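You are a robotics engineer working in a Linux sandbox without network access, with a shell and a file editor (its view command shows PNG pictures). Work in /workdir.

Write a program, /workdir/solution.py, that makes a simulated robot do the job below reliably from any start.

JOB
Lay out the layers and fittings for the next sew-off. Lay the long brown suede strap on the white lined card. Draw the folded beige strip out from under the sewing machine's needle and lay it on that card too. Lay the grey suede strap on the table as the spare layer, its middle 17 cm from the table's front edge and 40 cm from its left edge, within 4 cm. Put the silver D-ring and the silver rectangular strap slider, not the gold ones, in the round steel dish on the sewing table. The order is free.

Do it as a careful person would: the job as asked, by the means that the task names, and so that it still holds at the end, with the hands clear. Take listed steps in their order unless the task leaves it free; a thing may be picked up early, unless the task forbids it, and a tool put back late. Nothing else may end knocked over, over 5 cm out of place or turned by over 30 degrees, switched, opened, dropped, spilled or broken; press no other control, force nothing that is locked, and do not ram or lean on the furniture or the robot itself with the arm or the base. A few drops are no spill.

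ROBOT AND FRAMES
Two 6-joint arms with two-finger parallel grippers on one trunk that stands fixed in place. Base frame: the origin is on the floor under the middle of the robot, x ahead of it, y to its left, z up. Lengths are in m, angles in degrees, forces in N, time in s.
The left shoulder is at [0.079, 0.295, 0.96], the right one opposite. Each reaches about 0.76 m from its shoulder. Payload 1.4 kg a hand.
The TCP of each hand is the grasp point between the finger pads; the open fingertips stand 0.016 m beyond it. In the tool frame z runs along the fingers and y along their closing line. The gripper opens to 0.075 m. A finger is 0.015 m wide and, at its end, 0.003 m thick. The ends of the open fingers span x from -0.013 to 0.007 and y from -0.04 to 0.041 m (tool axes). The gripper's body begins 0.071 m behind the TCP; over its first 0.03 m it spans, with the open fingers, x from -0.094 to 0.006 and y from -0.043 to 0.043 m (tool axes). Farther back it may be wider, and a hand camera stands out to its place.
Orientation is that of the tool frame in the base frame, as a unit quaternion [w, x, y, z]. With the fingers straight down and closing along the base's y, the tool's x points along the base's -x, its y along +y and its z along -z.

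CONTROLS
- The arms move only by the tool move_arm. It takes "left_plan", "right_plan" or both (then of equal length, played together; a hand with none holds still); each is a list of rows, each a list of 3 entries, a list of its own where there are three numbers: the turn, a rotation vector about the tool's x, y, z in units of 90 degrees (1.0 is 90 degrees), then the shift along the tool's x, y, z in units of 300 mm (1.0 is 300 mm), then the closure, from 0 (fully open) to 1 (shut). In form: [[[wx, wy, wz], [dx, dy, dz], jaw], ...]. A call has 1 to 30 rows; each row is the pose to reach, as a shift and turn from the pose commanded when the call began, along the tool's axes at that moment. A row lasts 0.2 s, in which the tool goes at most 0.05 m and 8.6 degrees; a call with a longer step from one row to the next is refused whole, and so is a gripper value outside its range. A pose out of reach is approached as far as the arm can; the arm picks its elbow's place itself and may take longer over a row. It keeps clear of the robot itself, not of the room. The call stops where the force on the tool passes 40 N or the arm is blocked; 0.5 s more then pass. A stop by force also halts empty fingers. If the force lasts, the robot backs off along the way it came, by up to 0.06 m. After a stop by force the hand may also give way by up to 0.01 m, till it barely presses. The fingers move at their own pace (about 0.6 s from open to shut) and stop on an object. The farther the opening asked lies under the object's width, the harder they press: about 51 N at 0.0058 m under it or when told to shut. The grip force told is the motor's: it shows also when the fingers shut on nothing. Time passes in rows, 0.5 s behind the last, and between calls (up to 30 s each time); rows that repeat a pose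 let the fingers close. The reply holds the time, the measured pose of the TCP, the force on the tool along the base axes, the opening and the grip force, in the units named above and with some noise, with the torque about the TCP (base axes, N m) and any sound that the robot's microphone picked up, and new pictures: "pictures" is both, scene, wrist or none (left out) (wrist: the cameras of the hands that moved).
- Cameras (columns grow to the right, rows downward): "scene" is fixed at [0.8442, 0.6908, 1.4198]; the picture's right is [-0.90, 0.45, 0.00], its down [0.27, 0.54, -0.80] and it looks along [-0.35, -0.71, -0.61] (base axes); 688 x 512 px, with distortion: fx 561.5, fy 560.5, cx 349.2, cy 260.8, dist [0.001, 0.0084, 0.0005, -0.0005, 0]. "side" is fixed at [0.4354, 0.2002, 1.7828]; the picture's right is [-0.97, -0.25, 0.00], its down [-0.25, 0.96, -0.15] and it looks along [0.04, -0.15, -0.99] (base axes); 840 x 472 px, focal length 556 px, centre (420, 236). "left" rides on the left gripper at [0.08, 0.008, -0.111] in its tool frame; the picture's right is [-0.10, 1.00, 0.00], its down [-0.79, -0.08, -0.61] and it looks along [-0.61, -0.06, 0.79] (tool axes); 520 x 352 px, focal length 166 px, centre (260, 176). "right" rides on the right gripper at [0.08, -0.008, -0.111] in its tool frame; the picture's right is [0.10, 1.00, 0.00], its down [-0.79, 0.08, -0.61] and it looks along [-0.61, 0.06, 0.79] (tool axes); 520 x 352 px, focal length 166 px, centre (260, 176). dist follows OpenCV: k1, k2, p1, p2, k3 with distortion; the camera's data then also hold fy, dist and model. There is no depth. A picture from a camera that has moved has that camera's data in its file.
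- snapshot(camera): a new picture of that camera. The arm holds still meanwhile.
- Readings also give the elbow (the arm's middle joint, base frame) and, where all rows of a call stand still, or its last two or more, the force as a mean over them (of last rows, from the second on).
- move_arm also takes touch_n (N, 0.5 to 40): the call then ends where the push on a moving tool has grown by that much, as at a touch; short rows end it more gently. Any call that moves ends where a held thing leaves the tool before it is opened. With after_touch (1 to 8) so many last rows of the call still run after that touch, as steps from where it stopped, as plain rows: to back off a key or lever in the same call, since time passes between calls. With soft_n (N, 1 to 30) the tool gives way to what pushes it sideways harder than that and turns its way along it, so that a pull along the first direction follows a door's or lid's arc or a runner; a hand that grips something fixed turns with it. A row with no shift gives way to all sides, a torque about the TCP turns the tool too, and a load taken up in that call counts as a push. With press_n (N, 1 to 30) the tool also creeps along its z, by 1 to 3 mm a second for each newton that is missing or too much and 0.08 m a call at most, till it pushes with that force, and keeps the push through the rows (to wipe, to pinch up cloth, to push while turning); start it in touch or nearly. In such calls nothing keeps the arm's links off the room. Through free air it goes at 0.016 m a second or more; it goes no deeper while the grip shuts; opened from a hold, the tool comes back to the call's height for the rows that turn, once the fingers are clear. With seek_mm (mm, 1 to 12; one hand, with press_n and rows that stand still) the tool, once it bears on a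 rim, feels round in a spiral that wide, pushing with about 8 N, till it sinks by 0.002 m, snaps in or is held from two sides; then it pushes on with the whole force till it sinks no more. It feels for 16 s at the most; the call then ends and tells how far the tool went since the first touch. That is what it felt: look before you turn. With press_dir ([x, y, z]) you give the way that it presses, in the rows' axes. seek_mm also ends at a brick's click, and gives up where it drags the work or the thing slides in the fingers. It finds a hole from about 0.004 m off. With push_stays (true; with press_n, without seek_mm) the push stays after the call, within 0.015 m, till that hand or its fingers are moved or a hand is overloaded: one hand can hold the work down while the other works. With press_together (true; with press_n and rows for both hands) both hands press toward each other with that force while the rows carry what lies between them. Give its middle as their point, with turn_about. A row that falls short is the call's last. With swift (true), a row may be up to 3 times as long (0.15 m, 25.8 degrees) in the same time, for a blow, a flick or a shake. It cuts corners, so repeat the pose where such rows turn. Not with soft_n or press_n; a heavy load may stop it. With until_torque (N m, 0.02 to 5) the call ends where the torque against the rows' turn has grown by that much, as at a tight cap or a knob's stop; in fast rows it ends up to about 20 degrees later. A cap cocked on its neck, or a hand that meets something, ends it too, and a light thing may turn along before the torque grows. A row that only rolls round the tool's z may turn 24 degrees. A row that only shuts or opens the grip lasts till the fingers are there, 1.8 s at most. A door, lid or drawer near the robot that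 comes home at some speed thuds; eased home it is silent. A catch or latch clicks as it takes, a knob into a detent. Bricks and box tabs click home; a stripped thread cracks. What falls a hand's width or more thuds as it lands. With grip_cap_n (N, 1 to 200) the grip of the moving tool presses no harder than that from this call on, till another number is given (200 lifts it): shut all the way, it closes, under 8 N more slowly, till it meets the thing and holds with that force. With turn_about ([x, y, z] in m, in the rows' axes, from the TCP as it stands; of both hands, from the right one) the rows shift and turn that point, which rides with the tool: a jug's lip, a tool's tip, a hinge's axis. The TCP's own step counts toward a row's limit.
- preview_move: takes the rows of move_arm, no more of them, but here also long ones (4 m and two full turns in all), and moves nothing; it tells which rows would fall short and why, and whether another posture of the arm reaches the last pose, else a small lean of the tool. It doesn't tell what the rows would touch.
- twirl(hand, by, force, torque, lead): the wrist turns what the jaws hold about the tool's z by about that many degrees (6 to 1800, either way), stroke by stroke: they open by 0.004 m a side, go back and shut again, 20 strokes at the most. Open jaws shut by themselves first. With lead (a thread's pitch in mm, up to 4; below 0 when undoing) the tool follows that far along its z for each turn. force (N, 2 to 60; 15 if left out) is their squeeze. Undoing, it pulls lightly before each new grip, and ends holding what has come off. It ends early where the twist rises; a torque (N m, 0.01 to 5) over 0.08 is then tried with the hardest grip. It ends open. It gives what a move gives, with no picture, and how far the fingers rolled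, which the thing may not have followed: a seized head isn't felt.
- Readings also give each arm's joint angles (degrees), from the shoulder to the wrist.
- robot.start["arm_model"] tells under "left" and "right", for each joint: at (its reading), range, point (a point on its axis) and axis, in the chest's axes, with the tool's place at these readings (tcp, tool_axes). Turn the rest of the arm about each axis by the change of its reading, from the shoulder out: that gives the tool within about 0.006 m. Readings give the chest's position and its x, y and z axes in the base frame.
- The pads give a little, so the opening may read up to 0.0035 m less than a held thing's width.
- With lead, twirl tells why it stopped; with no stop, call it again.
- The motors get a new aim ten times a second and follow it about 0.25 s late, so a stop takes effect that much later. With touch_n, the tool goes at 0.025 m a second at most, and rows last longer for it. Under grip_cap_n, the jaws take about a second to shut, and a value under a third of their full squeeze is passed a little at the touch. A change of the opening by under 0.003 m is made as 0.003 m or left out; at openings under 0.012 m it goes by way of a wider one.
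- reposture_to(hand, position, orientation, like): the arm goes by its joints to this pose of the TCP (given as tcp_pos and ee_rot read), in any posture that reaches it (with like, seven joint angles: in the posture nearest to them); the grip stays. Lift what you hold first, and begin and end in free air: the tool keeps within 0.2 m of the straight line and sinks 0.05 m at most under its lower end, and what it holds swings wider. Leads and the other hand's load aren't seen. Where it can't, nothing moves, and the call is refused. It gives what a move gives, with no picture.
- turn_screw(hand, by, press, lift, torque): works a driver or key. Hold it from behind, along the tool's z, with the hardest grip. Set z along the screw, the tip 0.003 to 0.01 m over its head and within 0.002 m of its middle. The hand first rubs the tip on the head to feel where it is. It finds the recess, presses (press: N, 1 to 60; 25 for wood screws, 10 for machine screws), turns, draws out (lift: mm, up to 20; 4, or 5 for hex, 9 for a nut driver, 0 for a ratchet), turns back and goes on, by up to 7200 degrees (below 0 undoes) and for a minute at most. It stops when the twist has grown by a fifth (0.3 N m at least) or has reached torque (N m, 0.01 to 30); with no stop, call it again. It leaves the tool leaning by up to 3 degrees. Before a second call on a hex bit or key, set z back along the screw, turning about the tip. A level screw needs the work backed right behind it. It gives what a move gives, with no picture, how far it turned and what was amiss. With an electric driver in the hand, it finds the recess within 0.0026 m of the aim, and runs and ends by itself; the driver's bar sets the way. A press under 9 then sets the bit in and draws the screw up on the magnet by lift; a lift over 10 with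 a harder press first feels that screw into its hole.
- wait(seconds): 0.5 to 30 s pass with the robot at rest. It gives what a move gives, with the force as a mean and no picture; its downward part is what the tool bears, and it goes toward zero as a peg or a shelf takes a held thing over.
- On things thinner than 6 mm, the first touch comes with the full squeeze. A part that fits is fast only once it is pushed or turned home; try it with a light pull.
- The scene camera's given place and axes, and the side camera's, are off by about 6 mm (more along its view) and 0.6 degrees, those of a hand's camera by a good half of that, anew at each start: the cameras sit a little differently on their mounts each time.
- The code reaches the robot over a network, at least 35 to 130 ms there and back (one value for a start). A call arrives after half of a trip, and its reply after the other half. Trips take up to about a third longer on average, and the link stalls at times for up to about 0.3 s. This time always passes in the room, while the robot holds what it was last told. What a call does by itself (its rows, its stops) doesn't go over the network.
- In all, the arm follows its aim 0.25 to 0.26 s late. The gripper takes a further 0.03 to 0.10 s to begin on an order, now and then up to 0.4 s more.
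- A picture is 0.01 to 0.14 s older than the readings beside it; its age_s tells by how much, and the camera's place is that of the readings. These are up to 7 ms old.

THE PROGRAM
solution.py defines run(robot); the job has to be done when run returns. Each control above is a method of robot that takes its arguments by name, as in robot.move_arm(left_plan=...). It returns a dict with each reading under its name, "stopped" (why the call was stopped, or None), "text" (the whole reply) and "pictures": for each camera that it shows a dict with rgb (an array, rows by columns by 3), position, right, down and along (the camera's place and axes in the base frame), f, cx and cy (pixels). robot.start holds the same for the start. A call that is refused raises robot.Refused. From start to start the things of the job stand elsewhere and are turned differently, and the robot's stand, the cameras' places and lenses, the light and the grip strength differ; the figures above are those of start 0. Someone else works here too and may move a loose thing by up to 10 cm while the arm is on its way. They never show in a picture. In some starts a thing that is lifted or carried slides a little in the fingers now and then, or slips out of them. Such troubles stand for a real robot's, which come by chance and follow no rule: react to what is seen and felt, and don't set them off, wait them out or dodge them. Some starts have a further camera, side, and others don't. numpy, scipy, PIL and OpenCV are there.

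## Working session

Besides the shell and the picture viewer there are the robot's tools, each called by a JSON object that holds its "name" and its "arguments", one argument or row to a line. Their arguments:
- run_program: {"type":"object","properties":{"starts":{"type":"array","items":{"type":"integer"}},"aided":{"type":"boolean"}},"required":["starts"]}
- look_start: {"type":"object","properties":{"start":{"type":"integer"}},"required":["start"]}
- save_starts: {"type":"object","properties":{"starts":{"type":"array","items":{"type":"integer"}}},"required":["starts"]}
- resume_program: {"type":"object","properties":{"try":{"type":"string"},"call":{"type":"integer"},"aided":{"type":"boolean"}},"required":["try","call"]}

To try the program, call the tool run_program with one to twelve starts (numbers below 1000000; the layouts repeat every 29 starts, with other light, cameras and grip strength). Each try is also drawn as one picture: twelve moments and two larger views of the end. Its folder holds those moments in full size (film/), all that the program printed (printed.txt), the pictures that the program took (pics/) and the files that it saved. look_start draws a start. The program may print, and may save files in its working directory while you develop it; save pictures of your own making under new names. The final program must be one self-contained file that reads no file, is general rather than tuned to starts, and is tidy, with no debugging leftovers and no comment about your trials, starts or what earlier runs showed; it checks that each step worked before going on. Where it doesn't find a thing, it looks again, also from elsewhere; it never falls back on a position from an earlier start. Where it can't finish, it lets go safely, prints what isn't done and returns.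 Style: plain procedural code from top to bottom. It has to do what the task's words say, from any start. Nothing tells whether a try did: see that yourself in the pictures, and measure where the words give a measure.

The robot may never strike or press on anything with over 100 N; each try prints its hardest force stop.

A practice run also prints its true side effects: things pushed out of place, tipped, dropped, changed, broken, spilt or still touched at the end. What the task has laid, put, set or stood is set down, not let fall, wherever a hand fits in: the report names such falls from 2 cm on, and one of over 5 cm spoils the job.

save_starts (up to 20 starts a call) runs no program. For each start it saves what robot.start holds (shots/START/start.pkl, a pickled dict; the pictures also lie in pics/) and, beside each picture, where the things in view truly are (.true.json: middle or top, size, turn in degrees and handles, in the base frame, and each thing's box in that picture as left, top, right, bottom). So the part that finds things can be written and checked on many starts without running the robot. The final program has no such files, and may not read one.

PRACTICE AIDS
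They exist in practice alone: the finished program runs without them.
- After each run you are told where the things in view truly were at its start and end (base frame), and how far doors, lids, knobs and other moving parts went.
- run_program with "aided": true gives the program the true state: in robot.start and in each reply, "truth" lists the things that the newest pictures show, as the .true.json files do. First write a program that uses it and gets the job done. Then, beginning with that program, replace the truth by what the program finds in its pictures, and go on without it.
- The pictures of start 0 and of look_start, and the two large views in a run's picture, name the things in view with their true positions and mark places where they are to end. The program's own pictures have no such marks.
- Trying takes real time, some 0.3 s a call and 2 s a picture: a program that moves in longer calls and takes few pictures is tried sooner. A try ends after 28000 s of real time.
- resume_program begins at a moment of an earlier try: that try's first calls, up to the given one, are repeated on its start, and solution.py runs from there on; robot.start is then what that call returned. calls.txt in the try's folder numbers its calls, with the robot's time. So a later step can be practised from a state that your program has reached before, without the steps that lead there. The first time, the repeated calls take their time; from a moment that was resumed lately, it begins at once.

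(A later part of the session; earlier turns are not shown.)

```bash
cd /workdir; cat dev/p1_base.py dev/p2_see.py
```

```text
"""Lay out the suede layers and the silver fittings on the sewing table.

The hand cameras first survey the table, which also shows how far each hand truly is from its
readings. Each thing is then looked at from close by, pinched, carried low, set down and checked.
Lengths are in m and angles in radians; a "place" is (x, y, yaw) in the base frame.
"""
import cv2
import numpy as np
from scipy.spatial import KDTree
from scipy.spatial.transform import Rotation, Slerp

DEG = np.pi / 180
UP = np.array([0.0, 0.0, 1.0])
HANDS = ("left", "right")

# The table and the things on it. Table axes start at its front left corner, x going back, y left.
TABLE_Z = 0.76
TABLE_SIZE = (0.85, 1.52)
SPARE_SPOT = (0.17, -0.40)
BED_Z = TABLE_Z + 0.061
DISH_RADIUS, DISH_HEIGHT, DISH_FLOOR = 0.075, 0.042, 0.014
CARD, BROWN, GREY, STRIP = "card", "brown strap", "grey strap", "beige strip"
RING, SLIDER, DISH, TABLE = "D-ring", "strap slider", "dish", "table"
FITTINGS = (RING, SLIDER)
DESTINATION = {RING: DISH, SLIDER: DISH, BROWN: CARD, GREY: TABLE, STRIP: CARD}
COVERS = {CARD: (BROWN, STRIP), BROWN: (STRIP,)}
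SIZE = {CARD: (0.127, 0.076), BROWN: (0.150, 0.045), GREY: (0.150, 0.045), STRIP: (0.122, 0.038),
        RING: (0.031, 0.025), SLIDER: (0.036, 0.031), DISH: (0.150, 0.150)}
TOP = {CARD: 0.001, BROWN: 0.002, GREY: 0.002, STRIP: 0.016, RING: 0.002, SLIDER: 0.002, DISH: DISH_HEIGHT, TABLE: 0}

# The sewing machine's bed, head, tension dial and pillar, as boxes (low and high corner) in the axes of
# the strip's near end: x runs along the strip to the needle, z is the height above the floor.
MACHINE = "machine"
MACHINE_BOXES = np.array([[[-0.027, -0.295, 0.76], [0.17, 0.085, BED_Z]], [[0.036, -0.295, 0.875], [0.13, 0.04, 1.15]],
                          [[0.012, -0.055, 0.908], [0.05, -0.021, 0.944]], [[0.002, -0.36, 0.76], [0.13, -0.075, 1.1]]])

# Brightness, blueness and redness, as logarithms of the ratio to the table top's.
COLOUR = {CARD: (0.10, 0.30, -0.07), BROWN: (-0.78, -0.41, 0.33), GREY: (-0.28, 0.11, -0.02),
          TABLE: (0.7, -0.15, 0.02)}
COLOUR_WEIGHT = np.array([0.6, 2.5, 4.0], np.float32)
SHADOW_PROOF = np.array([[0.35, -0.37, 0], [0, 2.5, 0], [0, 0, 4.0]], np.float32)

LEAST_SCORE = {CARD: 0.3, BROWN: 0.4, GREY: 0.35, STRIP: 0.35, RING: 0.6, SLIDER: 0.6, DISH: 0.55, MACHINE: 0.3}
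LEAST_SCORE_IN_DISH = 0.42

# Each hand's survey: a spot's distance from the front edge and from the arm's foot toward the other arm,
# the camera's distance from it, and the hand's heading toward the other arm and its tilt, in degrees.
SURVEY = [(0.10, -0.15, 0.34, -20, 0), (0.12, 0.0, 0.23, 50, 0), (0.10, 0.14, 0.22, -45, 0), (0.12, 0.30, 0.32, 20, 0),
          (0.30, 0.22, 0.36, 10, 20)]

# The shelf that carries the arms (middle, half size), and the hand in tool axes.
SHELF = np.array([[0.028, 0.0, 0.83], [0.128, 0.43, 0.032]])
CAMERA = np.array([0.08, 0.0, -0.111])
TIP_CORNERS = np.array([[0.0055, -0.0395, 0.016], [0.0055, 0.0395, 0.016]])
TIP = np.array([0.0, 0.0, 0.016])
WRIST = np.array([-0.044, 0.0, -0.183])
FULL_GAP = 0.075
TILTS = np.arange(-25, 46, 5) * DEG
PARKED = np.radians([-35, 8, 88, 78, 90, 0])
JOINTS = [0, 1, 3, 4, 5, 6]
FINGER_BALLS = np.array([[-0.003, 0.003, 0.008, 0.009], [-0.007, 0.008, -0.012, 0.015], [-0.015, 0.012, -0.035, 0.021],
                         [-0.005, 0.02, -0.057, 0.018], [-0.042, 0.02, -0.058, 0.02], [-0.08, 0.02, -0.058, 0.018]])
HAND_BALLS = np.array([[-0.015, 0.022, -0.083, 0.026], [-0.073, 0.022, -0.083, 0.026], [-0.044, 0.005, -0.125, 0.034],
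                       [0.03, 0.005, -0.125, 0.022], [0.092, 0.008, -0.122, 0.026]])


# ---------------------------------------------------------------- geometry

def turn(vector):
    return Rotation.from_rotvec(vector).as_matrix()


def turn_vector(matrix):
    return Rotation.from_matrix(matrix).as_rotvec()


def wrap(angle, period=2 * np.pi):
    return (angle + period / 2) % period - period / 2


def axes_of(place):
    return np.array([[np.cos(place[2]), np.sin(place[2])], [-np.sin(place[2]), np.cos(place[2])]])


def to_local(place, xy):
    return (np.asarray(xy)[..., :2] - place[:2]) @ axes_of(place).T


def to_base(place, xy):
    return np.asarray(xy) @ axes_of(place) + place[:2]


def at_height(xy, z):
    xy = np.asarray(xy)[..., :2]
    return np.concatenate([xy, np.broadcast_to(z, xy.shape[:-1])[..., None]], -1)


def box_distance(local, half):
    """Signed distance of points from a box that is centred on the origin."""
    over = np.abs(local) - half
    return np.linalg.norm(np.maximum(over, 0), axis=-1) + np.minimum(over.max(-1), 0)


def inside_table(table, xy):
    """How far points lie inside the table's outline."""
    half = np.array(TABLE_SIZE) / 2
    return -box_distance(to_local(table, xy) - half * [1, -1], half)


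def footprint_distance(world, name, xy):
    """Signed distance of points from a thing's outline."""
    local = to_local(world[name], xy)
    return np.linalg.norm(local, axis=-1) - DISH_RADIUS if name == DISH else box_distance(local, np.array(SIZE[name]) / 2)


# ---------------------------------------------------------------- the arms' kinematics

def read_arm(start, hand):
    """The arm's model in the base frame, with its errors still unknown."""
    model, chest = start["arm_model"][hand], np.array(start["chest position"])
    axes = np.array(model["axis"])[JOINTS]
    return {"at": np.radians(model["at"])[JOINTS], "range": np.radians(model["range"])[JOINTS],
            "point": np.array(model["point"])[JOINTS] + chest,
            "axis": axes / np.linalg.norm(axes, axis=1, keepdims=True),
            "tcp": model["tcp"] + chest, "tool": turn(turn_vector(np.transpose(model["tool_axes"]))),
            "joint error": np.zeros(6), "shift": np.zeros(3), "mount error": np.zeros(3)}


def forward(arm, joints, true=True):
    """TCP, tool axes, joint places and joint axes at rows of joint readings: truly, or as read."""
    change = np.atleast_2d(joints) - arm["at"] + true * arm["joint error"]
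    rotation = np.tile(np.eye(3), (len(change), 1, 1))
    shift = np.tile(true * arm["shift"], (len(change), 1))
    points, axes = [], []
    for j in range(6):
        points.append(rotation @ arm["point"][j] + shift)
        axes.append(rotation @ arm["axis"][j])
        rotation = rotation @ turn(change[:, j, None] * arm["axis"][j])
        shift = points[-1] - rotation @ arm["point"][j]
    return rotation @ arm["tcp"] + shift, rotation @ arm["tool"], np.stack(points, 1), np.stack(axes, 1)


def inverse(arm, tips, tools, joints=None):
    """Joint readings that truly bring the fingertips to these poses, and whether each is reached.

    Where a joint comes to its end, the hand's direction gives way before its place does.
    """
    tools = np.reshape(tools, (-1, 3, 3))
    if joints is None:
        wrists = tips + tools @ WRIST - arm["point"][0]
        joints = np.tile(np.radians([0, 40, 75, 45, 90, 0]), (len(tools), 1))
        joints[:, 0] = np.arctan2(wrists[:, 1], wrists[:, 0]) * arm["axis"][0, 2]
    low, high = arm["range"].T + np.radians([[3, 3, 18, 4, 8, 4], [-3, -3, -12, -4, -8, -4]])
    for _ in range(25):
        tcp, tool, points, axes = forward(arm, joints)
        reached = tcp + tool @ TIP
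        miss = np.c_[tips - reached, 0.05 * turn_vector(tools @ tool.transpose(0, 2, 1))]
        jacobian = np.concatenate([np.cross(axes, reached[:, None] - points), 0.05 * axes], 2)
        for _ in range(2):
            step = np.linalg.solve(jacobian @ jacobian.transpose(0, 2, 1) + 1e-4 * np.eye(6), jacobian @ miss[..., None])[..., 0]
            jacobian[(joints <= low) & (step < 0) | (joints >= high) & (step > 0)] = 0
        joints = np.clip(joints + step / np.maximum(1, 2 * np.abs(step).max(1, keepdims=True)), low, high)
    return joints, np.linalg.norm(miss, axis=1) < 0.0004


def hand_axes(heading, tilt, lean=0.0):
    """Tool axes: fingers down and closing across the heading, then tilted ahead and leant sideways."""
    angles = np.stack(np.broadcast_arrays(heading, lean, -np.asarray(tilt)), -1)
    return Rotation.from_euler("ZXY", angles).as_matrix() @ np.diag([-1.0, 1.0, -1.0])


def body_spheres(arm, joints, gap=FULL_GAP, load=()):
    """Centres and radii of balls that cover the load, hand, forearm and upper arm at rows of joint readings."""
    tcp, tool, points, axes = forward(arm, joints)
    half = np.vstack([FINGER_BALLS + [0, gap / 2, 0, 0], HAND_BALLS])
    balls = np.vstack([*load, half, half * [1, -1, 1, 1]])
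    hand = tcp[:, None] + balls[:, :3] @ tool.transpose(0, 2, 1)
    wrist = points[:, 4, None] + axes[:, 4, None] * arm["axis"][0, 2] * np.array([[0.03], [-0.02]])
    share = np.linspace(0, 1, 6)[:, None]
    links = [points[:, j, None] * share + points[:, j + 1, None] * (1 - share) for j in (2, 1)]
    return np.concatenate([hand, wrist, *links], 1), np.concatenate([balls[:, 3], [0.04] * 2, [0.045] * 12])


# ---------------------------------------------------------------- pictures

def log_colours(rgb):
    logs = np.log(cv2.GaussianBlur(rgb.astype(np.float32), (0, 0), 0.5) + 4)
    bright = logs[..., :2].mean(-1)
    return np.stack([bright, logs[..., 2] - bright, logs[..., 0] - logs[..., 1]], -1)


def develop(world, name, shot):
    """A distortion-free picture, with its colours told relative to the table top's."""
    rgb = np.asarray(shot["rgb"])
    if shot.get("dist") is not None:
        lens = np.array([[shot["f"], 0, shot["cx"] - 0.5], [0, shot.get("fy", shot["f"]), shot["cy"] - 0.5], [0, 0, 1]])
        plain = lens.copy()
        plain[1, 1] = shot["f"]
        maps = cv2.initUndistortRectifyMap(lens, np.array(shot["dist"], float), None, plain, rgb.shape[1::-1], cv2.CV_32FC1)
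        rgb = cv2.remap(rgb, *maps, cv2.INTER_LINEAR, borderMode=cv2.BORDER_REPLICATE)
    picture = {"name": name, "f": shot["f"], "centre": np.array([shot["cx"], shot["cy"]]) - 0.5,
               "position": np.array(shot["position"]), "colours": log_colours(rgb),
               "axes": np.column_stack([shot["right"], shot["down"], shot["along"]])}
    if name in HANDS:
        tcp, tool = read_pose(world, name)
        picture.update(position=(picture["position"] - tcp) @ tool, axes=tool.T @ picture["axes"], joints=joints_of(world, name))
    picture["free"] = free_pixels(world, picture)
    sample = cv2.blur(picture["colours"], (4, 4))[::4, ::4].reshape(-1, 3)
    weight = np.exp(3 * np.minimum(sample[:, 0], np.percentile(sample[:, 0], 90)))
    weight *= picture["free"][::4, ::4].ravel()
    if TABLE in world:
        rows, columns = np.mgrid[:rgb.shape[0]:4, :rgb.shape[1]:4]
        spots = on_plane(camera_of(world, picture), np.c_[columns.ravel(), rows.ravel()], TABLE_Z)
        weight *= 0.02 + (inside_table(world[TABLE], spots) > 0.02) * (to_local(world[TABLE], spots)[:, 0] < 0.3)
    counts, blues, reds = np.histogram2d(sample[:, 1], sample[:, 2], (60, 60), ((-1.2, -0.2), (-0.15, 0.45)), weights=weight)
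    blue, red = np.unravel_index(cv2.GaussianBlur(counts, (0, 0), 1.5).argmax(), counts.shape)
    near = (np.abs(sample[:, 1] - blues[blue]) < 0.06) & (np.abs(sample[:, 2] - reds[red]) < 0.04)
    picture["colours"] -= np.average(sample, 0, weights=weight * near + 1e-9).astype(np.float32)
    return picture


def joints_of(world, hand):
    return np.radians(world["reading"][hand + "_joint angles"])[JOINTS]


def read_pose(world, hand):
    w, x, y, z = world["reading"][hand + "_ee_rot"]
    return np.array(world["reading"][hand + "_tcp_pos"]), Rotation.from_quat([x, y, z, w]).as_matrix()


def free_pixels(world, picture):
    """0 where the robot itself stands in the picture, else 1."""
    camera, free = camera_of(world, picture), np.ones(picture["colours"].shape[:2], np.uint8)
    for hand in HANDS:
        (centres,), radii = body_spheres(world["arms"][hand], joints_of(world, hand), world["reading"][hand + "_finger_gap"])
        for (x, y), depth, radius in zip(project(camera, centres), (centres - camera["position"]) @ camera["axes"][:, 2], radii):
            if depth > 1.5 * radius:
                cv2.circle(free, (int(x), int(y)), int(5 + camera["f"] * radius / depth), 0, -1)
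    grid = np.stack(np.meshgrid([-1, 1], np.linspace(-1, 1, 15), [-1, 1]), -1).reshape(-1, 3)
    corners = project(camera, SHELF[0] + grid * (SHELF[1] + 0.01))
    corners = corners[corners[:, 0] > -5000].astype(np.int32)
    if len(corners):
        cv2.fillConvexPoly(free, cv2.convexHull(corners), 0)
    return free


def camera_of(world, picture):
    """Where the picture's camera truly stood, as far as its errors are known."""
    if picture["name"] in HANDS:
        arm = world["arms"][picture["name"]]
        (tcp,), (rotation,) = forward(arm, picture["joints"])[:2]
        position = tcp + rotation @ (picture["position"] + arm["mount error"])
    else:
        error = world["camera errors"][picture["name"]]
        rotation, position = turn(error[:3]), picture["position"] + error[3:]
    return {"position": position, "axes": rotation @ picture["axes"], "f": picture["f"], "centre": picture["centre"]}


def project(camera, points):
    local = (points - camera["position"]) @ camera["axes"]
    ahead = local[..., 2:] > 0.01
    return np.where(ahead, camera["f"] * local[..., :2] / np.where(ahead, local[..., 2:], 1) + camera["centre"], -1e4)


def on_plane(camera, pixels, z):
    rays = at_height((pixels - camera["centre"]) / camera["f"], 1.0) @ camera["axes"].T
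    length = (z - camera["position"][2]) / np.minimum(rays[..., 2], -1e-3)
    return camera["position"] + rays * length[..., None]


def sample_at(picture, pixels):
    """The colours at a grid of pixels, and whether each lies in the picture and clear of the robot."""
    pixels = np.clip(pixels, -1e4, 1e4).astype(np.float32)
    colours = cv2.remap(picture["colours"], pixels, None, cv2.INTER_LINEAR, borderMode=cv2.BORDER_REPLICATE)
    return colours, cv2.remap(picture["free"], pixels, None, cv2.INTER_NEAREST) > 0


def top_view(world, picture, frame, low, high, step, z):
    """The picture laid onto a level plane: columns run along the frame's x, rows along its y."""
    camera = camera_of(world, picture)
    local = np.stack(np.meshgrid(np.arange(low[0], high[0], step), np.arange(low[1], high[1], step)), -1)
    points = at_height(to_base(frame, local), z)
    colours, seen = sample_at(picture, project(camera, points))
    seen &= pixel_size(camera, points) < 0.012
    return {"colours": colours, "shaded": colours, "seen": seen, "points": points, "step": step, "yaw": frame[2], "camera": camera}


def pixel_size(camera, points):
    """The length of level ground that one pixel covers at these points."""
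    rays = points - camera["position"]
    depth = np.maximum(rays @ camera["axes"][:, 2], 1e-3)
    return depth / camera["f"] * np.sqrt(np.linalg.norm(rays, axis=-1) / np.abs(rays[..., 2]))


def smooth(image, sigma):
    """A wide Gaussian blur, done at a smaller size."""
    small = cv2.resize(image, None, fx=min(1, 3 / sigma), fy=min(1, 3 / sigma), interpolation=cv2.INTER_AREA)
    return cv2.resize(cv2.GaussianBlur(small, (0, 0), min(sigma, 3)), image.shape[1::-1])


def table_view(world, picture, near, reach, step, z):
    """A top view round a spot, or of the table's front half, with shading and shadows taken out."""
    table = world[TABLE]
    middle = (0.22, -0.76) if near is None else to_local(table, near)
    half = np.array((0.26, 0.78) if near is None else (reach, reach))
    view = top_view(world, picture, table, middle - half, middle + half, step, z)
    colours, shade = view["colours"], 0
    view["seen"] &= inside_table(table, view["points"]) > -0.8 * (z - TABLE_Z)
    for low, high in (((-0.7, -0.15, -0.04), (0.3, 0.07, 0.05)), ((-0.15, -0.05, -0.025), (0.2, 0.04, 0.025))):
        bare = view["seen"] & ((cv2.blur(colours - shade, (3, 3)) > low) & (cv2.blur(colours - shade, (3, 3)) < high)).all(-1)
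        weight = bare.astype(np.float32)
        shade = smooth(colours * weight[..., None], 0.025 / step) / (smooth(weight, 0.025 / step)[..., None] + 0.005)
    view["colours"] = colours - shade
    return view


# ---------------------------------------------------------------- finding things

def is_bare(colours):
    return ((colours > (-0.5, -0.12, -0.06)) & (colours < (0.4, 0.1, 0.06))).all(-1)


def best_fit(view, evidence, shape, reach, period, last=None):
    """Slide and turn a shape over the evidence; gives the best place, or the last if nearly as good, and its score."""
    size = int(reach / view["step"])
    grid = np.stack(np.meshgrid(*[np.arange(-size, size + 1) * view["step"]] * 2), -1)
    padded = np.pad(evidence.astype(np.float32), size)
    angles, corner = np.arange(0, period, 12 * DEG), np.zeros(2, int)
    for _ in range(2):
        scores = np.array([cv2.matchTemplate(padded, shape(to_local(np.array([0, 0, a]), grid)).astype(np.float32), cv2.TM_CCORR)
                           for a in angles])
        best, *cell = np.unravel_index(scores.argmax(), scores.shape)
        place = np.append(view["points"][tuple(corner + cell)][:2], angles[best] + view["yaw"])
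        corner = np.maximum(np.array(cell) - 6, 0)
        padded = padded[corner[0]:cell[0] + 7 + 2 * size, corner[1]:cell[1] + 7 + 2 * size]
        angles = angles[best] + np.arange(-9, 9.1, 1.5) * DEG
    if last is not None and (shape(to_local(last, view["points"])) * evidence).sum() > scores.max() - 0.12:
        place = last
    return place, float(scores.max())


def colour_evidence(view, name):
    """1 where the view has the thing's colour, -1 on bare table, 0 where something else hides both."""
    colours = cv2.GaussianBlur(view["shaded" if name == STRIP else "colours"], (0, 0), 0.002 / view["step"])
    if name == STRIP:
        pink = colours[..., 2] + 0.3 * colours[..., 1]
        return np.clip(pink / 0.012 - 1.6, -1, 1) * (pink < 0.11) * (colours[..., 0] > -0.9) * (colours[..., 1] < 0.08) * view["seen"]
    colours, wanted = colours @ SHADOW_PROOF, COLOUR[name] @ SHADOW_PROOF
    share = colours @ wanted / (wanted @ wanted)
    apart = np.linalg.norm(colours - np.clip(share, 0, 1.1)[..., None] * wanted, axis=-1)
    return np.clip(4 * share - 2, -1, 1) * (apart < 0.1 + 0.2 * np.linalg.norm(wanted)) * view["seen"]


def find_sheet(world, picture, name, near=None):
    """The card or a layer: a rectangle of its own colour, or in part of the layers that may lie on it."""
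    view = table_view(world, picture, near, 0.2, 0.003 if near is None else 0.002, TABLE_Z + TOP[name])
    evidence, half = colour_evidence(view, name), np.array(SIZE[name]) / 2
    if name == STRIP:
        evidence = evidence * ~on_offcuts(world, view)
    own = evidence > 0.5
    for cover in COVERS.get(name, ()):
        if near is not None and cover in world:
            covered = (colour_evidence(view, cover) > 0) & (footprint_distance(world, cover, view["points"]) < 0.04)
            evidence = np.where(covered & ~own, 0.5, evidence)

    def shape(local):
        distance = box_distance(local, half)
        return np.clip(0.5 - distance / view["step"], 0, 1) * view["step"] ** 2 / (4 * half.prod())

    place, score = best_fit(view, evidence, shape, 0.085, np.pi, world.get(name) if name == CARD else None)
    local = to_local(place, view["points"])
    distance = box_distance(local, half)
    spill = own[(distance > 0.008) & (distance < 0.02)].mean()
    lane = own & (box_distance(local, half * [2, 1]) < 0)
    if name == STRIP and lane.any():  # its end curls up, so it looks longer than it is
        place[:2] = to_base(place, (local[lane][:, 0].mean(), 0))
    score /= max(view["seen"][distance < 0].mean(), 0.6)
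    return {"place": place, "score": float(min(score - spill, 0.25 + 5 * own[distance < 0].mean()))}


def find_offcuts(world, pictures):
    """The spots of the table on which other beige suede lies."""
    views = [table_view(world, picture, None, 0, 0.004, TABLE_Z + TOP[BROWN]) for picture in pictures]
    evidence = sum(colour_evidence(view, STRIP) / pixel_size(view["camera"], view["points"]) ** 2 for view in views)
    return views[0]["points"][cv2.medianBlur((evidence > 0).astype(np.uint8), 3) > 0][:, :2]


def on_offcuts(world, view):
    return KDTree(world["offcuts"]).query(view["points"][..., :2], distance_upper_bound=0.01)[0] < 0.01


def find_strip_end(world, pictures, near=None):
    """The near end of the strip at the height of the machine's bed, which is olive all round it."""
    middle, half = ((0.45, -0.76), (0.3, 0.7)) if near is None else (to_local(world[TABLE], near), 0.13)
    step, suede, around, total = 0.002 if near is None else 0.001, 0, 0, 0.05
    for picture in pictures:
        view = top_view(world, picture, world[TABLE], np.subtract(middle, half), np.add(middle, half), step, BED_Z + 0.009)
        weight = view["seen"] * np.minimum(1, 0.002 / pixel_size(view["camera"], view["points"])) ** 2
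        beige = np.maximum(colour_evidence(view, STRIP), 0) * np.clip(5 * view["colours"][..., 0] + 2.2, 0, 1)
        olive = cv2.blur(view["colours"], (3, 3))[..., 1] < -0.15
        suede, total = suede + weight * beige, total + weight
        around = around + weight * (1 - beige) * np.maximum(olive, 0 if near is None else 0.7)
    x, y = np.meshgrid(*[np.arange(-0.07, 0.0701, step)] * 2)
    lane = np.abs(y) < SIZE[STRIP][1] / 2
    inner, ahead = lane & (x >= 0) & (x < 0.04), lane & (x < -0.01)
    outer = (x > -0.018) & (x < 0.03) & (np.abs(y) < 0.04) & ~inner
    shares = [cv2.filter2D(image / total, -1, mask / mask.sum()) for image, mask in ((suede, inner), (around, outer), (suede, ahead))]
    scores = shares[0] * shares[1] * (1 - shares[2]) ** 2
    cell = np.unravel_index(scores.argmax(), scores.shape)
    return {"place": np.append(view["points"][cell][:2], world[TABLE][2]), "score": scores[cell]}


def find_dish(world, picture, near=None):
    """The dish: a disc of bare steel at the height of its rim."""
    view = table_view(world, picture, near, 0.25, 0.003, TABLE_Z + DISH_HEIGHT)
    bright, blue, red = np.moveaxis(cv2.GaussianBlur(view["colours"], (0, 0), 1.0), -1, 0)
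    steel = (blue > 0.09) & (red < 0.05) & (bright > -1.3)
    bare = (blue < 0.06) & (bright > -0.6)
    evidence = (steel * 1.0 - bare) * view["seen"]

    def shape(local):
        radius = np.linalg.norm(local, axis=-1)
        disc, rim = radius < DISH_RADIUS - 0.002, (radius > DISH_RADIUS + 0.003) & (radius < DISH_RADIUS + 0.02)
        return 0.7 * disc / disc.sum() - 0.3 * rim / rim.sum()

    place, score = best_fit(view, evidence, shape, 0.1, 0.1, world.get(DISH) if near is not None else None)
    return {"place": place, "score": score}


def wire_distance(name, local):
    """Distance from the middle line of a fitting's wire."""
    x, y = local[..., 0], local[..., 1]
    if name == SLIDER:
        frame = np.abs(box_distance(local, np.array([0.0122, 0.0097])) - 0.004)
        return np.minimum(frame, np.hypot(x, np.maximum(np.abs(y) - 0.0137, 0)))
    bow = np.hypot(x, np.maximum(y + 0.003, 0)) - 0.0138
    return np.abs(np.maximum(bow, -0.0107 - y))


def fit_wire(view, evidence, name):
    """The place where a fitting's wire suits a small view best, and the correlation there."""
    blur = float(np.hypot(0.0014, 0.7 * pixel_size(view["camera"], view["points"].mean((0, 1)))))

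    def shape(local):
        wire, disc = np.exp(-0.5 * (wire_distance(name, local) / blur) ** 2), np.linalg.norm(local, axis=-1) < 0.025
        wire = (wire - wire[disc].mean()) * disc
        return wire / np.linalg.norm(wire)

    place, score = best_fit(view, evidence, shape, 0.025, 2 * np.pi if name == RING else np.pi)
    patch = evidence[np.linalg.norm(to_local(place, view["points"]), axis=-1) < 0.025]
    return {"place": place, "score": float(score / (np.linalg.norm(patch - patch.mean()) + 0.3))}


def find_fittings(world, picture, near=None):
    """The best silver D-ring and the best silver slider on the table, by name. Gold is told by being much yellower."""
    view = table_view(world, picture, near, 0.14, 0.001, TABLE_Z + TOP[RING])
    levels = np.clip(view["colours"] * 100 + 160, 0, 255).astype(np.uint8)
    apart = (levels - cv2.medianBlur(levels, 21).astype(np.float32)) / 100
    evidence = np.minimum(np.abs(apart[..., 0]) + 1.5 * np.maximum(apart[..., 1], 0), 0.5) * view["seen"]
    radius = np.hypot(*np.meshgrid(*[np.arange(-28, 29) * 0.001] * 2))
    hoop, around = (radius > 0.009) & (radius < 0.019), (radius > 0.022) & (radius < 0.028)
    promise = cv2.filter2D(evidence, -1, hoop / hoop.sum()) - cv2.filter2D(evidence, -1, around / around.sum())
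    bare = view["seen"] & is_bare(cv2.blur(view["colours"], (5, 5)))
    promise[cv2.filter2D(bare.astype(np.float32), -1, around / around.sum()) < 0.45] = 0
    promise[pixel_size(view["camera"], view["points"]) > 0.0025] = 0
    found = {}
    for _ in range(6):
        row, column = np.unravel_index(promise.argmax(), promise.shape)
        if promise[row, column] < 0.005:
            break
        cv2.circle(promise, (int(column), int(row)), 22, 0, -1)
        window = np.s_[max(row - 32, 0):row + 33, max(column - 32, 0):column + 33]
        fits = {name: fit_wire(dict(view, points=view["points"][window]), evidence[window], name) for name in FITTINGS}
        name = max(fits, key=lambda key: fits[key]["score"])
        wire = wire_distance(name, to_local(fits[name]["place"], view["points"][window])) < 0.003
        say("CAND", name, fits[name], view["colours"][window][wire].mean(0), pixel_size(view["camera"], view["points"][row, column])) if "cands" in world else 0
        bright, blue, _ = view["colours"][window][wire].mean(0)
        if bright > -0.8 and blue > -0.05 and (name not in found or fits[name]["score"] > found[name]["score"]):
            found[name] = fits[name]
    return found


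def find_in_dish(world, picture, name):
    """A fitting on the dish's shiny floor, apart from the other fitting: thin lines, be they bright or dark."""
    view = table_view(world, picture, world[DISH], 0.08, 0.001, TABLE_Z + DISH_FLOOR + TOP[name])
    bright, disc = view["colours"][..., 0].copy(), cv2.getStructuringElement(cv2.MORPH_ELLIPSE, (7, 7))
    lines = cv2.morphologyEx(bright, cv2.MORPH_CLOSE, disc) - cv2.morphologyEx(bright, cv2.MORPH_OPEN, disc)
    floor = view["seen"] & (footprint_distance(world, DISH, view["points"]) < -0.016)
    other = FITTINGS[name == RING]
    if other in world:
        floor &= footprint_distance(world, other, view["points"]) > 0.003
    return fit_wire(view, np.minimum(lines, 0.4) * floor, name)
```

```bash
cd /workdir; cat dev/p3_cal.py dev/p4_move.py
```

```text
# ---------------------------------------------------------------- the table, and the errors of arms and cameras

def find_table(world, pictures):
    """The table's rough place: the rectangle of its size that holds most of its colour and least floor."""
    step, best = 0.01, (-np.inf, None)
    cells = tuple(int(side / step) for side in TABLE_SIZE)
    for yaw in np.arange(-80, 81, 2.5) * DEG:
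        evidence = 0
        for picture in pictures:
            view = top_view(world, picture, np.array([0, 0, yaw]), (-0.1, -1.5), (1.6, 1.5), step, TABLE_Z)
            sharpness = np.minimum(1, 0.003 / pixel_size(view["camera"], view["points"]))
            floor = (view["colours"][..., 0] < -0.3) & (view["colours"][..., 1] > 0.1)
            evidence = evidence + (is_bare(view["colours"]) - 0.6 * floor - 0.02) * view["seen"] * sharpness
        sums = cv2.boxFilter(evidence, -1, cells, anchor=(0, cells[1] - 1), normalize=False, borderType=cv2.BORDER_CONSTANT)
        cell = np.unravel_index(sums[:, :80].argmax(), sums[:, :80].shape)
        if sums[cell] > best[0]:
            best = sums[cell], np.append(view["points"][cell][:2], yaw)
    return best[1]


def outline(name):
    """Spots along a sheet's edges, or the table's front and left edge, and the inward normals there."""
    if name == TABLE:
        corners, spacing = np.array([[0.6, 0], [0, 0], [0, -1.2]]), 0.025
    else:
        corners, spacing = np.array(SIZE[name]) / 2 * [[1, 1], [-1, 1], [-1, -1], [1, -1], [1, 1]], 0.008
    spots, normals = [], []
    for start, end in zip(corners, corners[1:]):
        length = np.linalg.norm(end - start)
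        along = (end - start) / length
        for distance in np.arange(0.8 * spacing, length - spacing / 2, spacing):
            spots.append(start + distance * along)
            normals.append([-along[1], along[0]])
    return np.array(spots), np.array(normals)


def sight_edges(world, picture, name, place, search):
    """The pixels at which a thing's edges show, within so many pixels of where they are expected."""
    camera, (spots, normals) = camera_of(world, picture), outline(name)
    pixels, inner, beside = (project(camera, at_height(to_base(place, spots + nudge), TABLE_Z + TOP[name]))
                             for nudge in (0, 0.001 * normals, 0.001 * normals[:, ::-1]))
    across = (beside - pixels)[:, ::-1] * [1, -1]
    across *= (np.sign((across * (inner - pixels)).sum(1)) / (np.linalg.norm(across, axis=1) + 1e-9))[:, None]
    offsets = np.arange(-search - 2, search + 2.1, 0.5)
    colours, seen = sample_at(picture, pixels[:, None] + offsets[:, None] * across[:, None])
    wanted = COLOUR[name] * COLOUR_WEIGHT
    step = (colours[:, 8:] - colours[:, :-8]) * COLOUR_WEIGHT / np.linalg.norm(wanted)
    share = step @ wanted / np.linalg.norm(wanted)
    good = seen[:, 8:] & seen[:, :-8] & (share > 0.45) & (np.linalg.norm(step, axis=-1) < 1.2 * share)
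    good &= is_bare(colours[:, 8:]) if name == TABLE else is_bare(colours[:, :-8]) & (share < 1.6)
    slope = (colours[:, 5:-3] - colours[:, 3:-5]) * COLOUR_WEIGHT @ wanted * good
    peak = np.clip(slope.argmax(1), 1, slope.shape[1] - 2)
    before, top, after = (slope[np.arange(len(peak)), peak + k] for k in (-1, 0, 1))
    offset = offsets[4 + peak] + np.clip(0.25 * (before - after) / np.minimum(before - 2 * top + after, -1e-9), -0.25, 0.25)
    found = (before > 0) & (top > 0) & (after > 0)
    return {"name": name, "spots": spots[found], "across": across[found], "pixels": (pixels + offset[:, None] * across)[found]}


def adjust(world, pictures, sightings, tolerance):
    """Fit the errors of arms and cameras, and the places of table and sheets, to the sighted edges."""
    unknowns = [(world[name], np.array([1.0, 1.0, 3.0])) for name in (TABLE, CARD, BROWN, GREY) if name in world]
    free = 3 * len(unknowns)
    for arm in world["arms"].values():
        unknowns += [(arm["joint error"], np.full(6, 0.05)), (arm["shift"], np.full(3, 0.025))]
    unknowns += [(error, np.repeat([0.01, 0.008], 3)) for error in world["camera errors"].values()]
    spread = np.concatenate([scale for _, scale in unknowns])

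    def misses(values):
        for (target, _), part in zip(unknowns, np.split(values, np.cumsum([len(scale) for _, scale in unknowns]))):
            target[:] = part
        parts = []
        for picture, edges in zip(pictures, sightings):
            camera = camera_of(world, picture)
            for edge in edges:
                points = at_height(to_base(world[edge["name"]], edge["spots"]), TABLE_Z + TOP[edge["name"]])
                parts.append(((project(camera, points) - edge["pixels"]) * edge["across"]).sum(1))
        return np.concatenate(parts)

    values = np.concatenate([target for target, _ in unknowns])
    prior = np.diag(1 / spread ** 2)
    for scale in tolerance * np.array([4, 2, 1, 1]):
        miss = misses(values)
        jacobian = np.array([misses(values + nudge) - miss for nudge in 1e-6 * np.eye(len(values))]) / 1e-6
        weight = 0.15 / (1 + (miss / scale) ** 2)
        pull = prior[:, free:] @ values[free:]
        values = values - np.linalg.solve(jacobian * weight @ jacobian.T + prior, jacobian @ (weight * miss) + pull)
    misses(values)
    say("miss", np.median(np.abs(misses(values))).round(2)) if tolerance < 1 else 0


def measure_mount(arm, pictures):
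    """How far the hand camera sits from its given place, from where the open fingertips show."""
    brightest = np.max([np.exp(picture["colours"][..., 0]) for picture in pictures], 0)
    camera = dict(pictures[0])
    rows, targets = [0.2 * np.eye(3)], [np.zeros(3)]
    for corner in TIP_CORNERS:
        low = project(camera, corner).astype(int) - 14
        window = cv2.resize(brightest[low[1]:low[1] + 29, low[0]:low[0] + 29], None, fx=4, fy=4, interpolation=cv2.INTER_CUBIC)
        _, labels = cv2.connectedComponents((window < 0.55 * np.median(window[:20])).astype(np.uint8))
        row, column = np.nonzero(labels == labels[-1, window[-1].argmin()])
        if row.min() > 4:
            pixel = low + (np.array([column[row < row.min() + 6].mean(), row.min()]) + 0.5) / 4 - 0.5
            ray = camera["axes"] @ np.append((pixel - camera["centre"]) / camera["f"], 1)
            rows.append(np.eye(3) - np.outer(ray, ray) / (ray @ ray))
            targets.append(rows[-1] @ (corner - camera["position"]))
    arm["mount error"] = np.linalg.lstsq(np.vstack(rows), np.concatenate(targets), rcond=None)[0]


def calibrate(world, pictures):
    """Learn the errors of arms and cameras from pictures of the table's edges, the card and the straps."""
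    for hand in HANDS:
        measure_mount(world["arms"][hand], [picture for picture in pictures if picture["name"] == hand])
    found = [{name: find_sheet(world, picture, name) for name in (CARD, BROWN, GREY)} for picture in pictures]
    for name in (CARD, BROWN, GREY):
        best = max((finds[name] for finds in found), key=lambda find: find["score"])
        if best["score"] > 0.4:
            world[name] = best["place"].copy()
    sightings = []
    for picture, finds in zip(pictures, found):
        sightings.append([sight_edges(world, picture, TABLE, world[TABLE], 22)])
        for name, find in finds.items():
            if find["score"] > 0.4 and np.linalg.norm(find["place"][:2] - world[name][:2]) < 0.09:
                place = np.append(find["place"][:2], world[name][2] + wrap(find["place"][2] - world[name][2], np.pi))
                sightings[-1].append(sight_edges(world, picture, name, place, 6))
    adjust(world, pictures, sightings, 3.0)
    for search in (7, 3):
        sightings = [[sight_edges(world, picture, name, world[name], search) for name in (TABLE, CARD, BROWN, GREY) if name in world]
                     for picture in pictures]
        adjust(world, pictures, sightings, search / 5)


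# ---------------------------------------------------------------- planning poses and paths

def room_around(world, centres, radii):
    """The least distance of each pose's balls from the table, the shelf, the dish and the machine."""
    eased = centres + 0.015 * UP * (radii < 0.016)[:, None]
    distances = [np.maximum(eased[..., 2] - TABLE_Z, -inside_table(world[TABLE], centres)),
                 box_distance(centres - SHELF[0], SHELF[1])]
    if DISH in world:
        radius = np.linalg.norm(centres[..., :2] - world[DISH][:2], axis=-1)
        distances.append(np.hypot(radius - DISH_RADIUS + 0.002, np.maximum(centres[..., 2] - TABLE_Z - DISH_HEIGHT, 0)))
    if MACHINE in world:
        local = at_height(to_local(world[MACHINE], centres), 0)
        for (low, high), heights in zip(MACHINE_BOXES, (eased, centres, centres, centres)):
            distances.append(box_distance(local + heights * UP - (low + high) / 2, (high - low) / 2))
    else:
        distances.append(np.maximum(0.3 - to_local(world[TABLE], centres)[..., 0], centres[..., 2] - 1.15))
    return (np.min(distances, 0) - radii).min(-1)


def pose_costs(world, hand, tips, tools, gap=FULL_GAP, margin=0.013):
    """How awkward each pose is: near the joints' limits or near something; infinite if it can't be taken."""
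    arm = world["arms"][hand]
    joints, reached = inverse(arm, tips, tools)
    centres, radii = body_spheres(arm, joints, gap)
    own = np.linalg.norm(centres[:, :-14, None] - centres[:, None, -6:], axis=-1) - radii[:-14, None] - radii[-6:]
    room = np.minimum(room_around(world, centres, radii), own.min((1, 2)))
    slack = np.minimum(joints - arm["range"][:, 0], arm["range"][:, 1] - joints) - np.radians([0, 0, 15, 0, 10, 0])
    costs = 100 * np.maximum(margin - room, 0) + np.maximum(1 - slack / (15 * DEG), 0).sum(1)
    return np.where(reached & (room > 0.003), costs, np.inf)


def grid_of(*values):
    return [axis.ravel() for axis in np.meshgrid(*values, indexing="ij")]


def plan_look(world, hand, spot, distance, heading, tilt):
    """Cost and pose for seeing a spot ahead of the fingertips, as near to this heading and tilt as can be."""
    swings, tilts = grid_of(np.arange(-120, 121, 15) * DEG, np.arange(-20, 51, 10) * DEG)
    tools = hand_axes(heading + swings, tilts)
    tips = spot - tools @ (CAMERA + distance * np.array([-0.29, 0, 0.957]) - TIP)
    costs = pose_costs(world, hand, tips, tools, margin=0.035) + np.abs(swings) + 2 * np.abs(tilts - tilt)
    best = costs.argmin()
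    return costs[best], tips[best], tools[best]


def plan_path(world, hand, goal, height):
    """Rows of joints on the way to the goal: straight and at this height, but bent up and back round what is in the way."""
    arm, start, share = world["arms"][hand], joints_of(world, hand), np.linspace(0, 1, 41)[:, None]
    joints = start + share * (goal - start)
    tcps, tools = forward(arm, joints)[:2]
    swept, foot = tcps + tools @ TIP, arm["point"][0, :2]
    tips = swept[0] + share * (swept[-1] - swept[0])
    radius = np.linalg.norm(tips[:, :2] - foot, axis=1, keepdims=True)
    tips[:, :2] = foot + (tips[:, :2] - foot) * np.maximum(1, min(radius[0, 0], radius[-1, 0], 0.33) / radius)
    tips[:, 2] = np.maximum(tips[:, 2], TABLE_Z + height)
    centres, radii = body_spheres(arm, joints, gap_of(world, hand), world["load"])
    margin = np.minimum(0.016, np.min(room_around(world, centres[[0, -1]], radii) - 0.001 + 0.1 * np.c_[share, 1 - share], 1))
    amounts, detours = np.arange(0, 0.2, 0.005), []
    for way in (UP, np.append(-axes_of(world[TABLE])[0], 0.7)):
        clear = room_around(world, centres + (tips - swept)[:, None] + amounts[:, None, None, None] * way, radii) > margin
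        needed = (amounts[clear.argmax(0)] - np.maximum(np.linalg.norm(tips[:, None] - tips, axis=-1) - 0.015, 0)).max(1)
        if clear.any(0).all():
            detours.append(needed[:, None] * way)
    if not detours:
        raise RuntimeError("there is no clear path for the %s hand" % hand)
    detour = min(detours, key=lambda shifts: np.abs(shifts * [2, 2, 1]).max())
    say("  detour", detour[np.abs(detour).sum(1).argmax()].round(3)) if np.abs(detour).max() > 0.04 else 0
    return np.vstack([start, inverse(arm, tips + detour, tools, joints)[0], goal])


# ---------------------------------------------------------------- moving

def tip_pose(arm, joints):
    """Where the fingertips truly are at these joint readings, and the tool's axes."""
    (tcp,), (tool,) = forward(arm, joints)[:2]
    return tcp + tool @ TIP, tool


def pose_of(world, hand):
    return tip_pose(world["arms"][hand], joints_of(world, hand))


def send(world, hand, rows):
    """Play rows on one hand; tells whether it got through all of them."""
    reading = world["reading"] = world["robot"].move_arm(**{hand + "_plan": rows})
    fell_short = "out of reach" in reading["text"]
    if fell_short or reading["stopped"]:
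        say("SHORT", [line for line in reading["text"].split("\n") if "out of reach" in line])
        world["command"][hand] = read_pose(world, hand)
    if reading["stopped"]:
        raise RuntimeError("the %s hand was stopped (%s)" % (hand, reading["stopped"]))
    return not fell_short


def follow(world, hand, tcps, tools, step):
    """Lead the arm's command through these read poses, easing in and out, by so much a row at most.

    Tells whether it got through.
    """
    tcps, tools = np.vstack([world["command"][hand][0], *tcps]), np.array([world["command"][hand][1], *tools])
    turns = np.linalg.norm(turn_vector(tools[1:] @ tools[:-1].transpose(0, 2, 1)), axis=1)
    lengths = np.maximum(np.linalg.norm(np.diff(tcps, axis=0), axis=1) / step, turns / min(8 * DEG, 6 * step))
    progress = np.append(0, np.cumsum(lengths + 1e-6))
    stops = np.linspace(0, progress[-1], int(np.ceil(progress[-1] / 19)) + 1)
    for first, last in zip(stops, stops[1:]):
        phases = np.linspace(0, np.pi, int(np.ceil((last - first) * np.pi / 2)) + 1)[1:]
        marks = np.minimum(first + (last - first) * (1 - np.cos(phases)) / 2, last)
        places = np.transpose([np.interp(marks, progress, column) for column in tcps.T])
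        axes = Slerp(progress, Rotation.from_matrix(tools))(marks).as_matrix()
        tcp, tool = world["command"][hand]
        spins, shifts = turn_vector(tool.T @ axes) / (90 * DEG), (places - tcp) @ tool / 0.3
        if not send(world, hand, [[spin, shift, world["jaw"][hand]] for spin, shift in zip(spins.tolist(), shifts.tolist())]):
            return False
        world["command"][hand] = places[-1], axes[-1]
    return True


def joints_for(world, hand, tip, tool):
    (joints,), _ = inverse(world["arms"][hand], tip, tool)
    if np.linalg.norm(tip_pose(world["arms"][hand], joints)[0] - tip) > 0.01:
        raise RuntimeError("the %s hand can't reach its pose" % hand)
    return joints


def slide(world, hand, tip, tool, step=0.015):
    """Command a straight move to a pose, which ends any pressing."""
    follow(world, hand, *forward(world["arms"][hand], joints_for(world, hand, tip, tool), False)[:2], step)


def nudge(world, hand, tip, tool):
    """Add to the command what the soft joints fall short of a pose by."""
    joints = [joints_of(world, hand), joints_for(world, hand, tip, tool)]
    (tcp, wanted_tcp), (axes, wanted_axes) = forward(world["arms"][hand], joints, False)[:2]
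    command = world["command"][hand]
    follow(world, hand, [command[0] + wanted_tcp - tcp], [wanted_axes @ axes.T @ command[1]], 0.015)


def settle(world, hand, tip, tool, within):
    for _ in range(4):
        now, axes = pose_of(world, hand)
        if np.linalg.norm(tip - now) < within and np.linalg.norm(turn_vector(tool @ axes.T)) < 8 * within:
            return
        nudge(world, hand, tip, tool)
    if np.linalg.norm(tip - pose_of(world, hand)[0]) > within + 0.01:
        raise RuntimeError("the %s hand doesn't get to its pose" % hand)


def go_to(world, hand, joints, height, step):
    for _ in range(3):
        if follow(world, hand, *forward(world["arms"][hand], plan_path(world, hand, joints, height), False)[:2], step):
            return


def travel(world, hand, tip, tool, height=0.05, within=0.02):
    """Go to a pose by a clear path, with the other arm out of the way."""
    other, joints = HANDS[hand == "left"], joints_for(world, hand, tip, tool)
    if not world["parked"][other]:
        park(world, other)
    world["parked"][hand] = False
    go_to(world, hand, joints, height, 0.025 if world["load"] else 0.045)
    settle(world, hand, *tip_pose(world["arms"][hand], joints), within)


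def park(world, hand):
    """Fold the arm away to its own side, well above the table."""
    go_to(world, hand, PARKED, 0.06, 0.048)
    world["parked"][hand] = True


def set_gap(world, hand, gap):
    """Open or shut the fingers."""
    jaw = float(np.clip(1 - gap / FULL_GAP, 0, 1))
    if jaw != world["jaw"][hand]:
        world["jaw"][hand] = jaw
        send(world, hand, [[[0, 0, 0], [0, 0, 0], jaw]] * 2)


def gap_of(world, hand):
    return world["reading"][hand + "_finger_gap"]


def touch_down(world, hand, tip, tool, leeway):
    """Sink to a pose in small steps till the hand stops following, at most so far below the pose."""
    stalls, height = 0, pose_of(world, hand)[0][2] - tip[2]
    while height > -leeway and stalls < (1 if height < 0.002 else 2 if height < 0.008 else 4):
        nudge(world, hand, tip + (height - 0.005) * UP, tool)
        before, height = height, pose_of(world, hand)[0][2] - tip[2]
        stalls = stalls + 1 if before - height < 0.0012 else 0
    say("touch", (pose_of(world, hand)[0] - tip).round(4), stalls)
    return height


def ease_up(world, hand, tool, rise):
    """Stop pressing, and make sure that the hand has risen this little."""
    tip = pose_of(world, hand)[0] + rise * UP
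    slide(world, hand, tip, tool)
    for _ in range(4):
        if pose_of(world, hand)[0][2] < tip[2] - 0.002:
            nudge(world, hand, tip, tool)


def back_off(world, hand, distance):
    """Draw the hand back along its fingers, or straight up where the arm can't do that."""
    tip, tool = pose_of(world, hand)
    for away in (tip - distance * tool[:, 2], tip + distance * UP, tip + distance / 3 * UP):
        if np.isfinite(pose_costs(world, hand, away[None], tool[None], gap_of(world, hand))[0]):
            return slide(world, hand, away, tool)


def take_picture(world, camera):
    """A new picture; a hand is first given time to stop swinging."""
    if camera in HANDS:
        world["reading"] = world["robot"].wait(seconds=1.0)
    return develop(world, camera, world["robot"].snapshot(camera=camera)["pictures"][camera])
```

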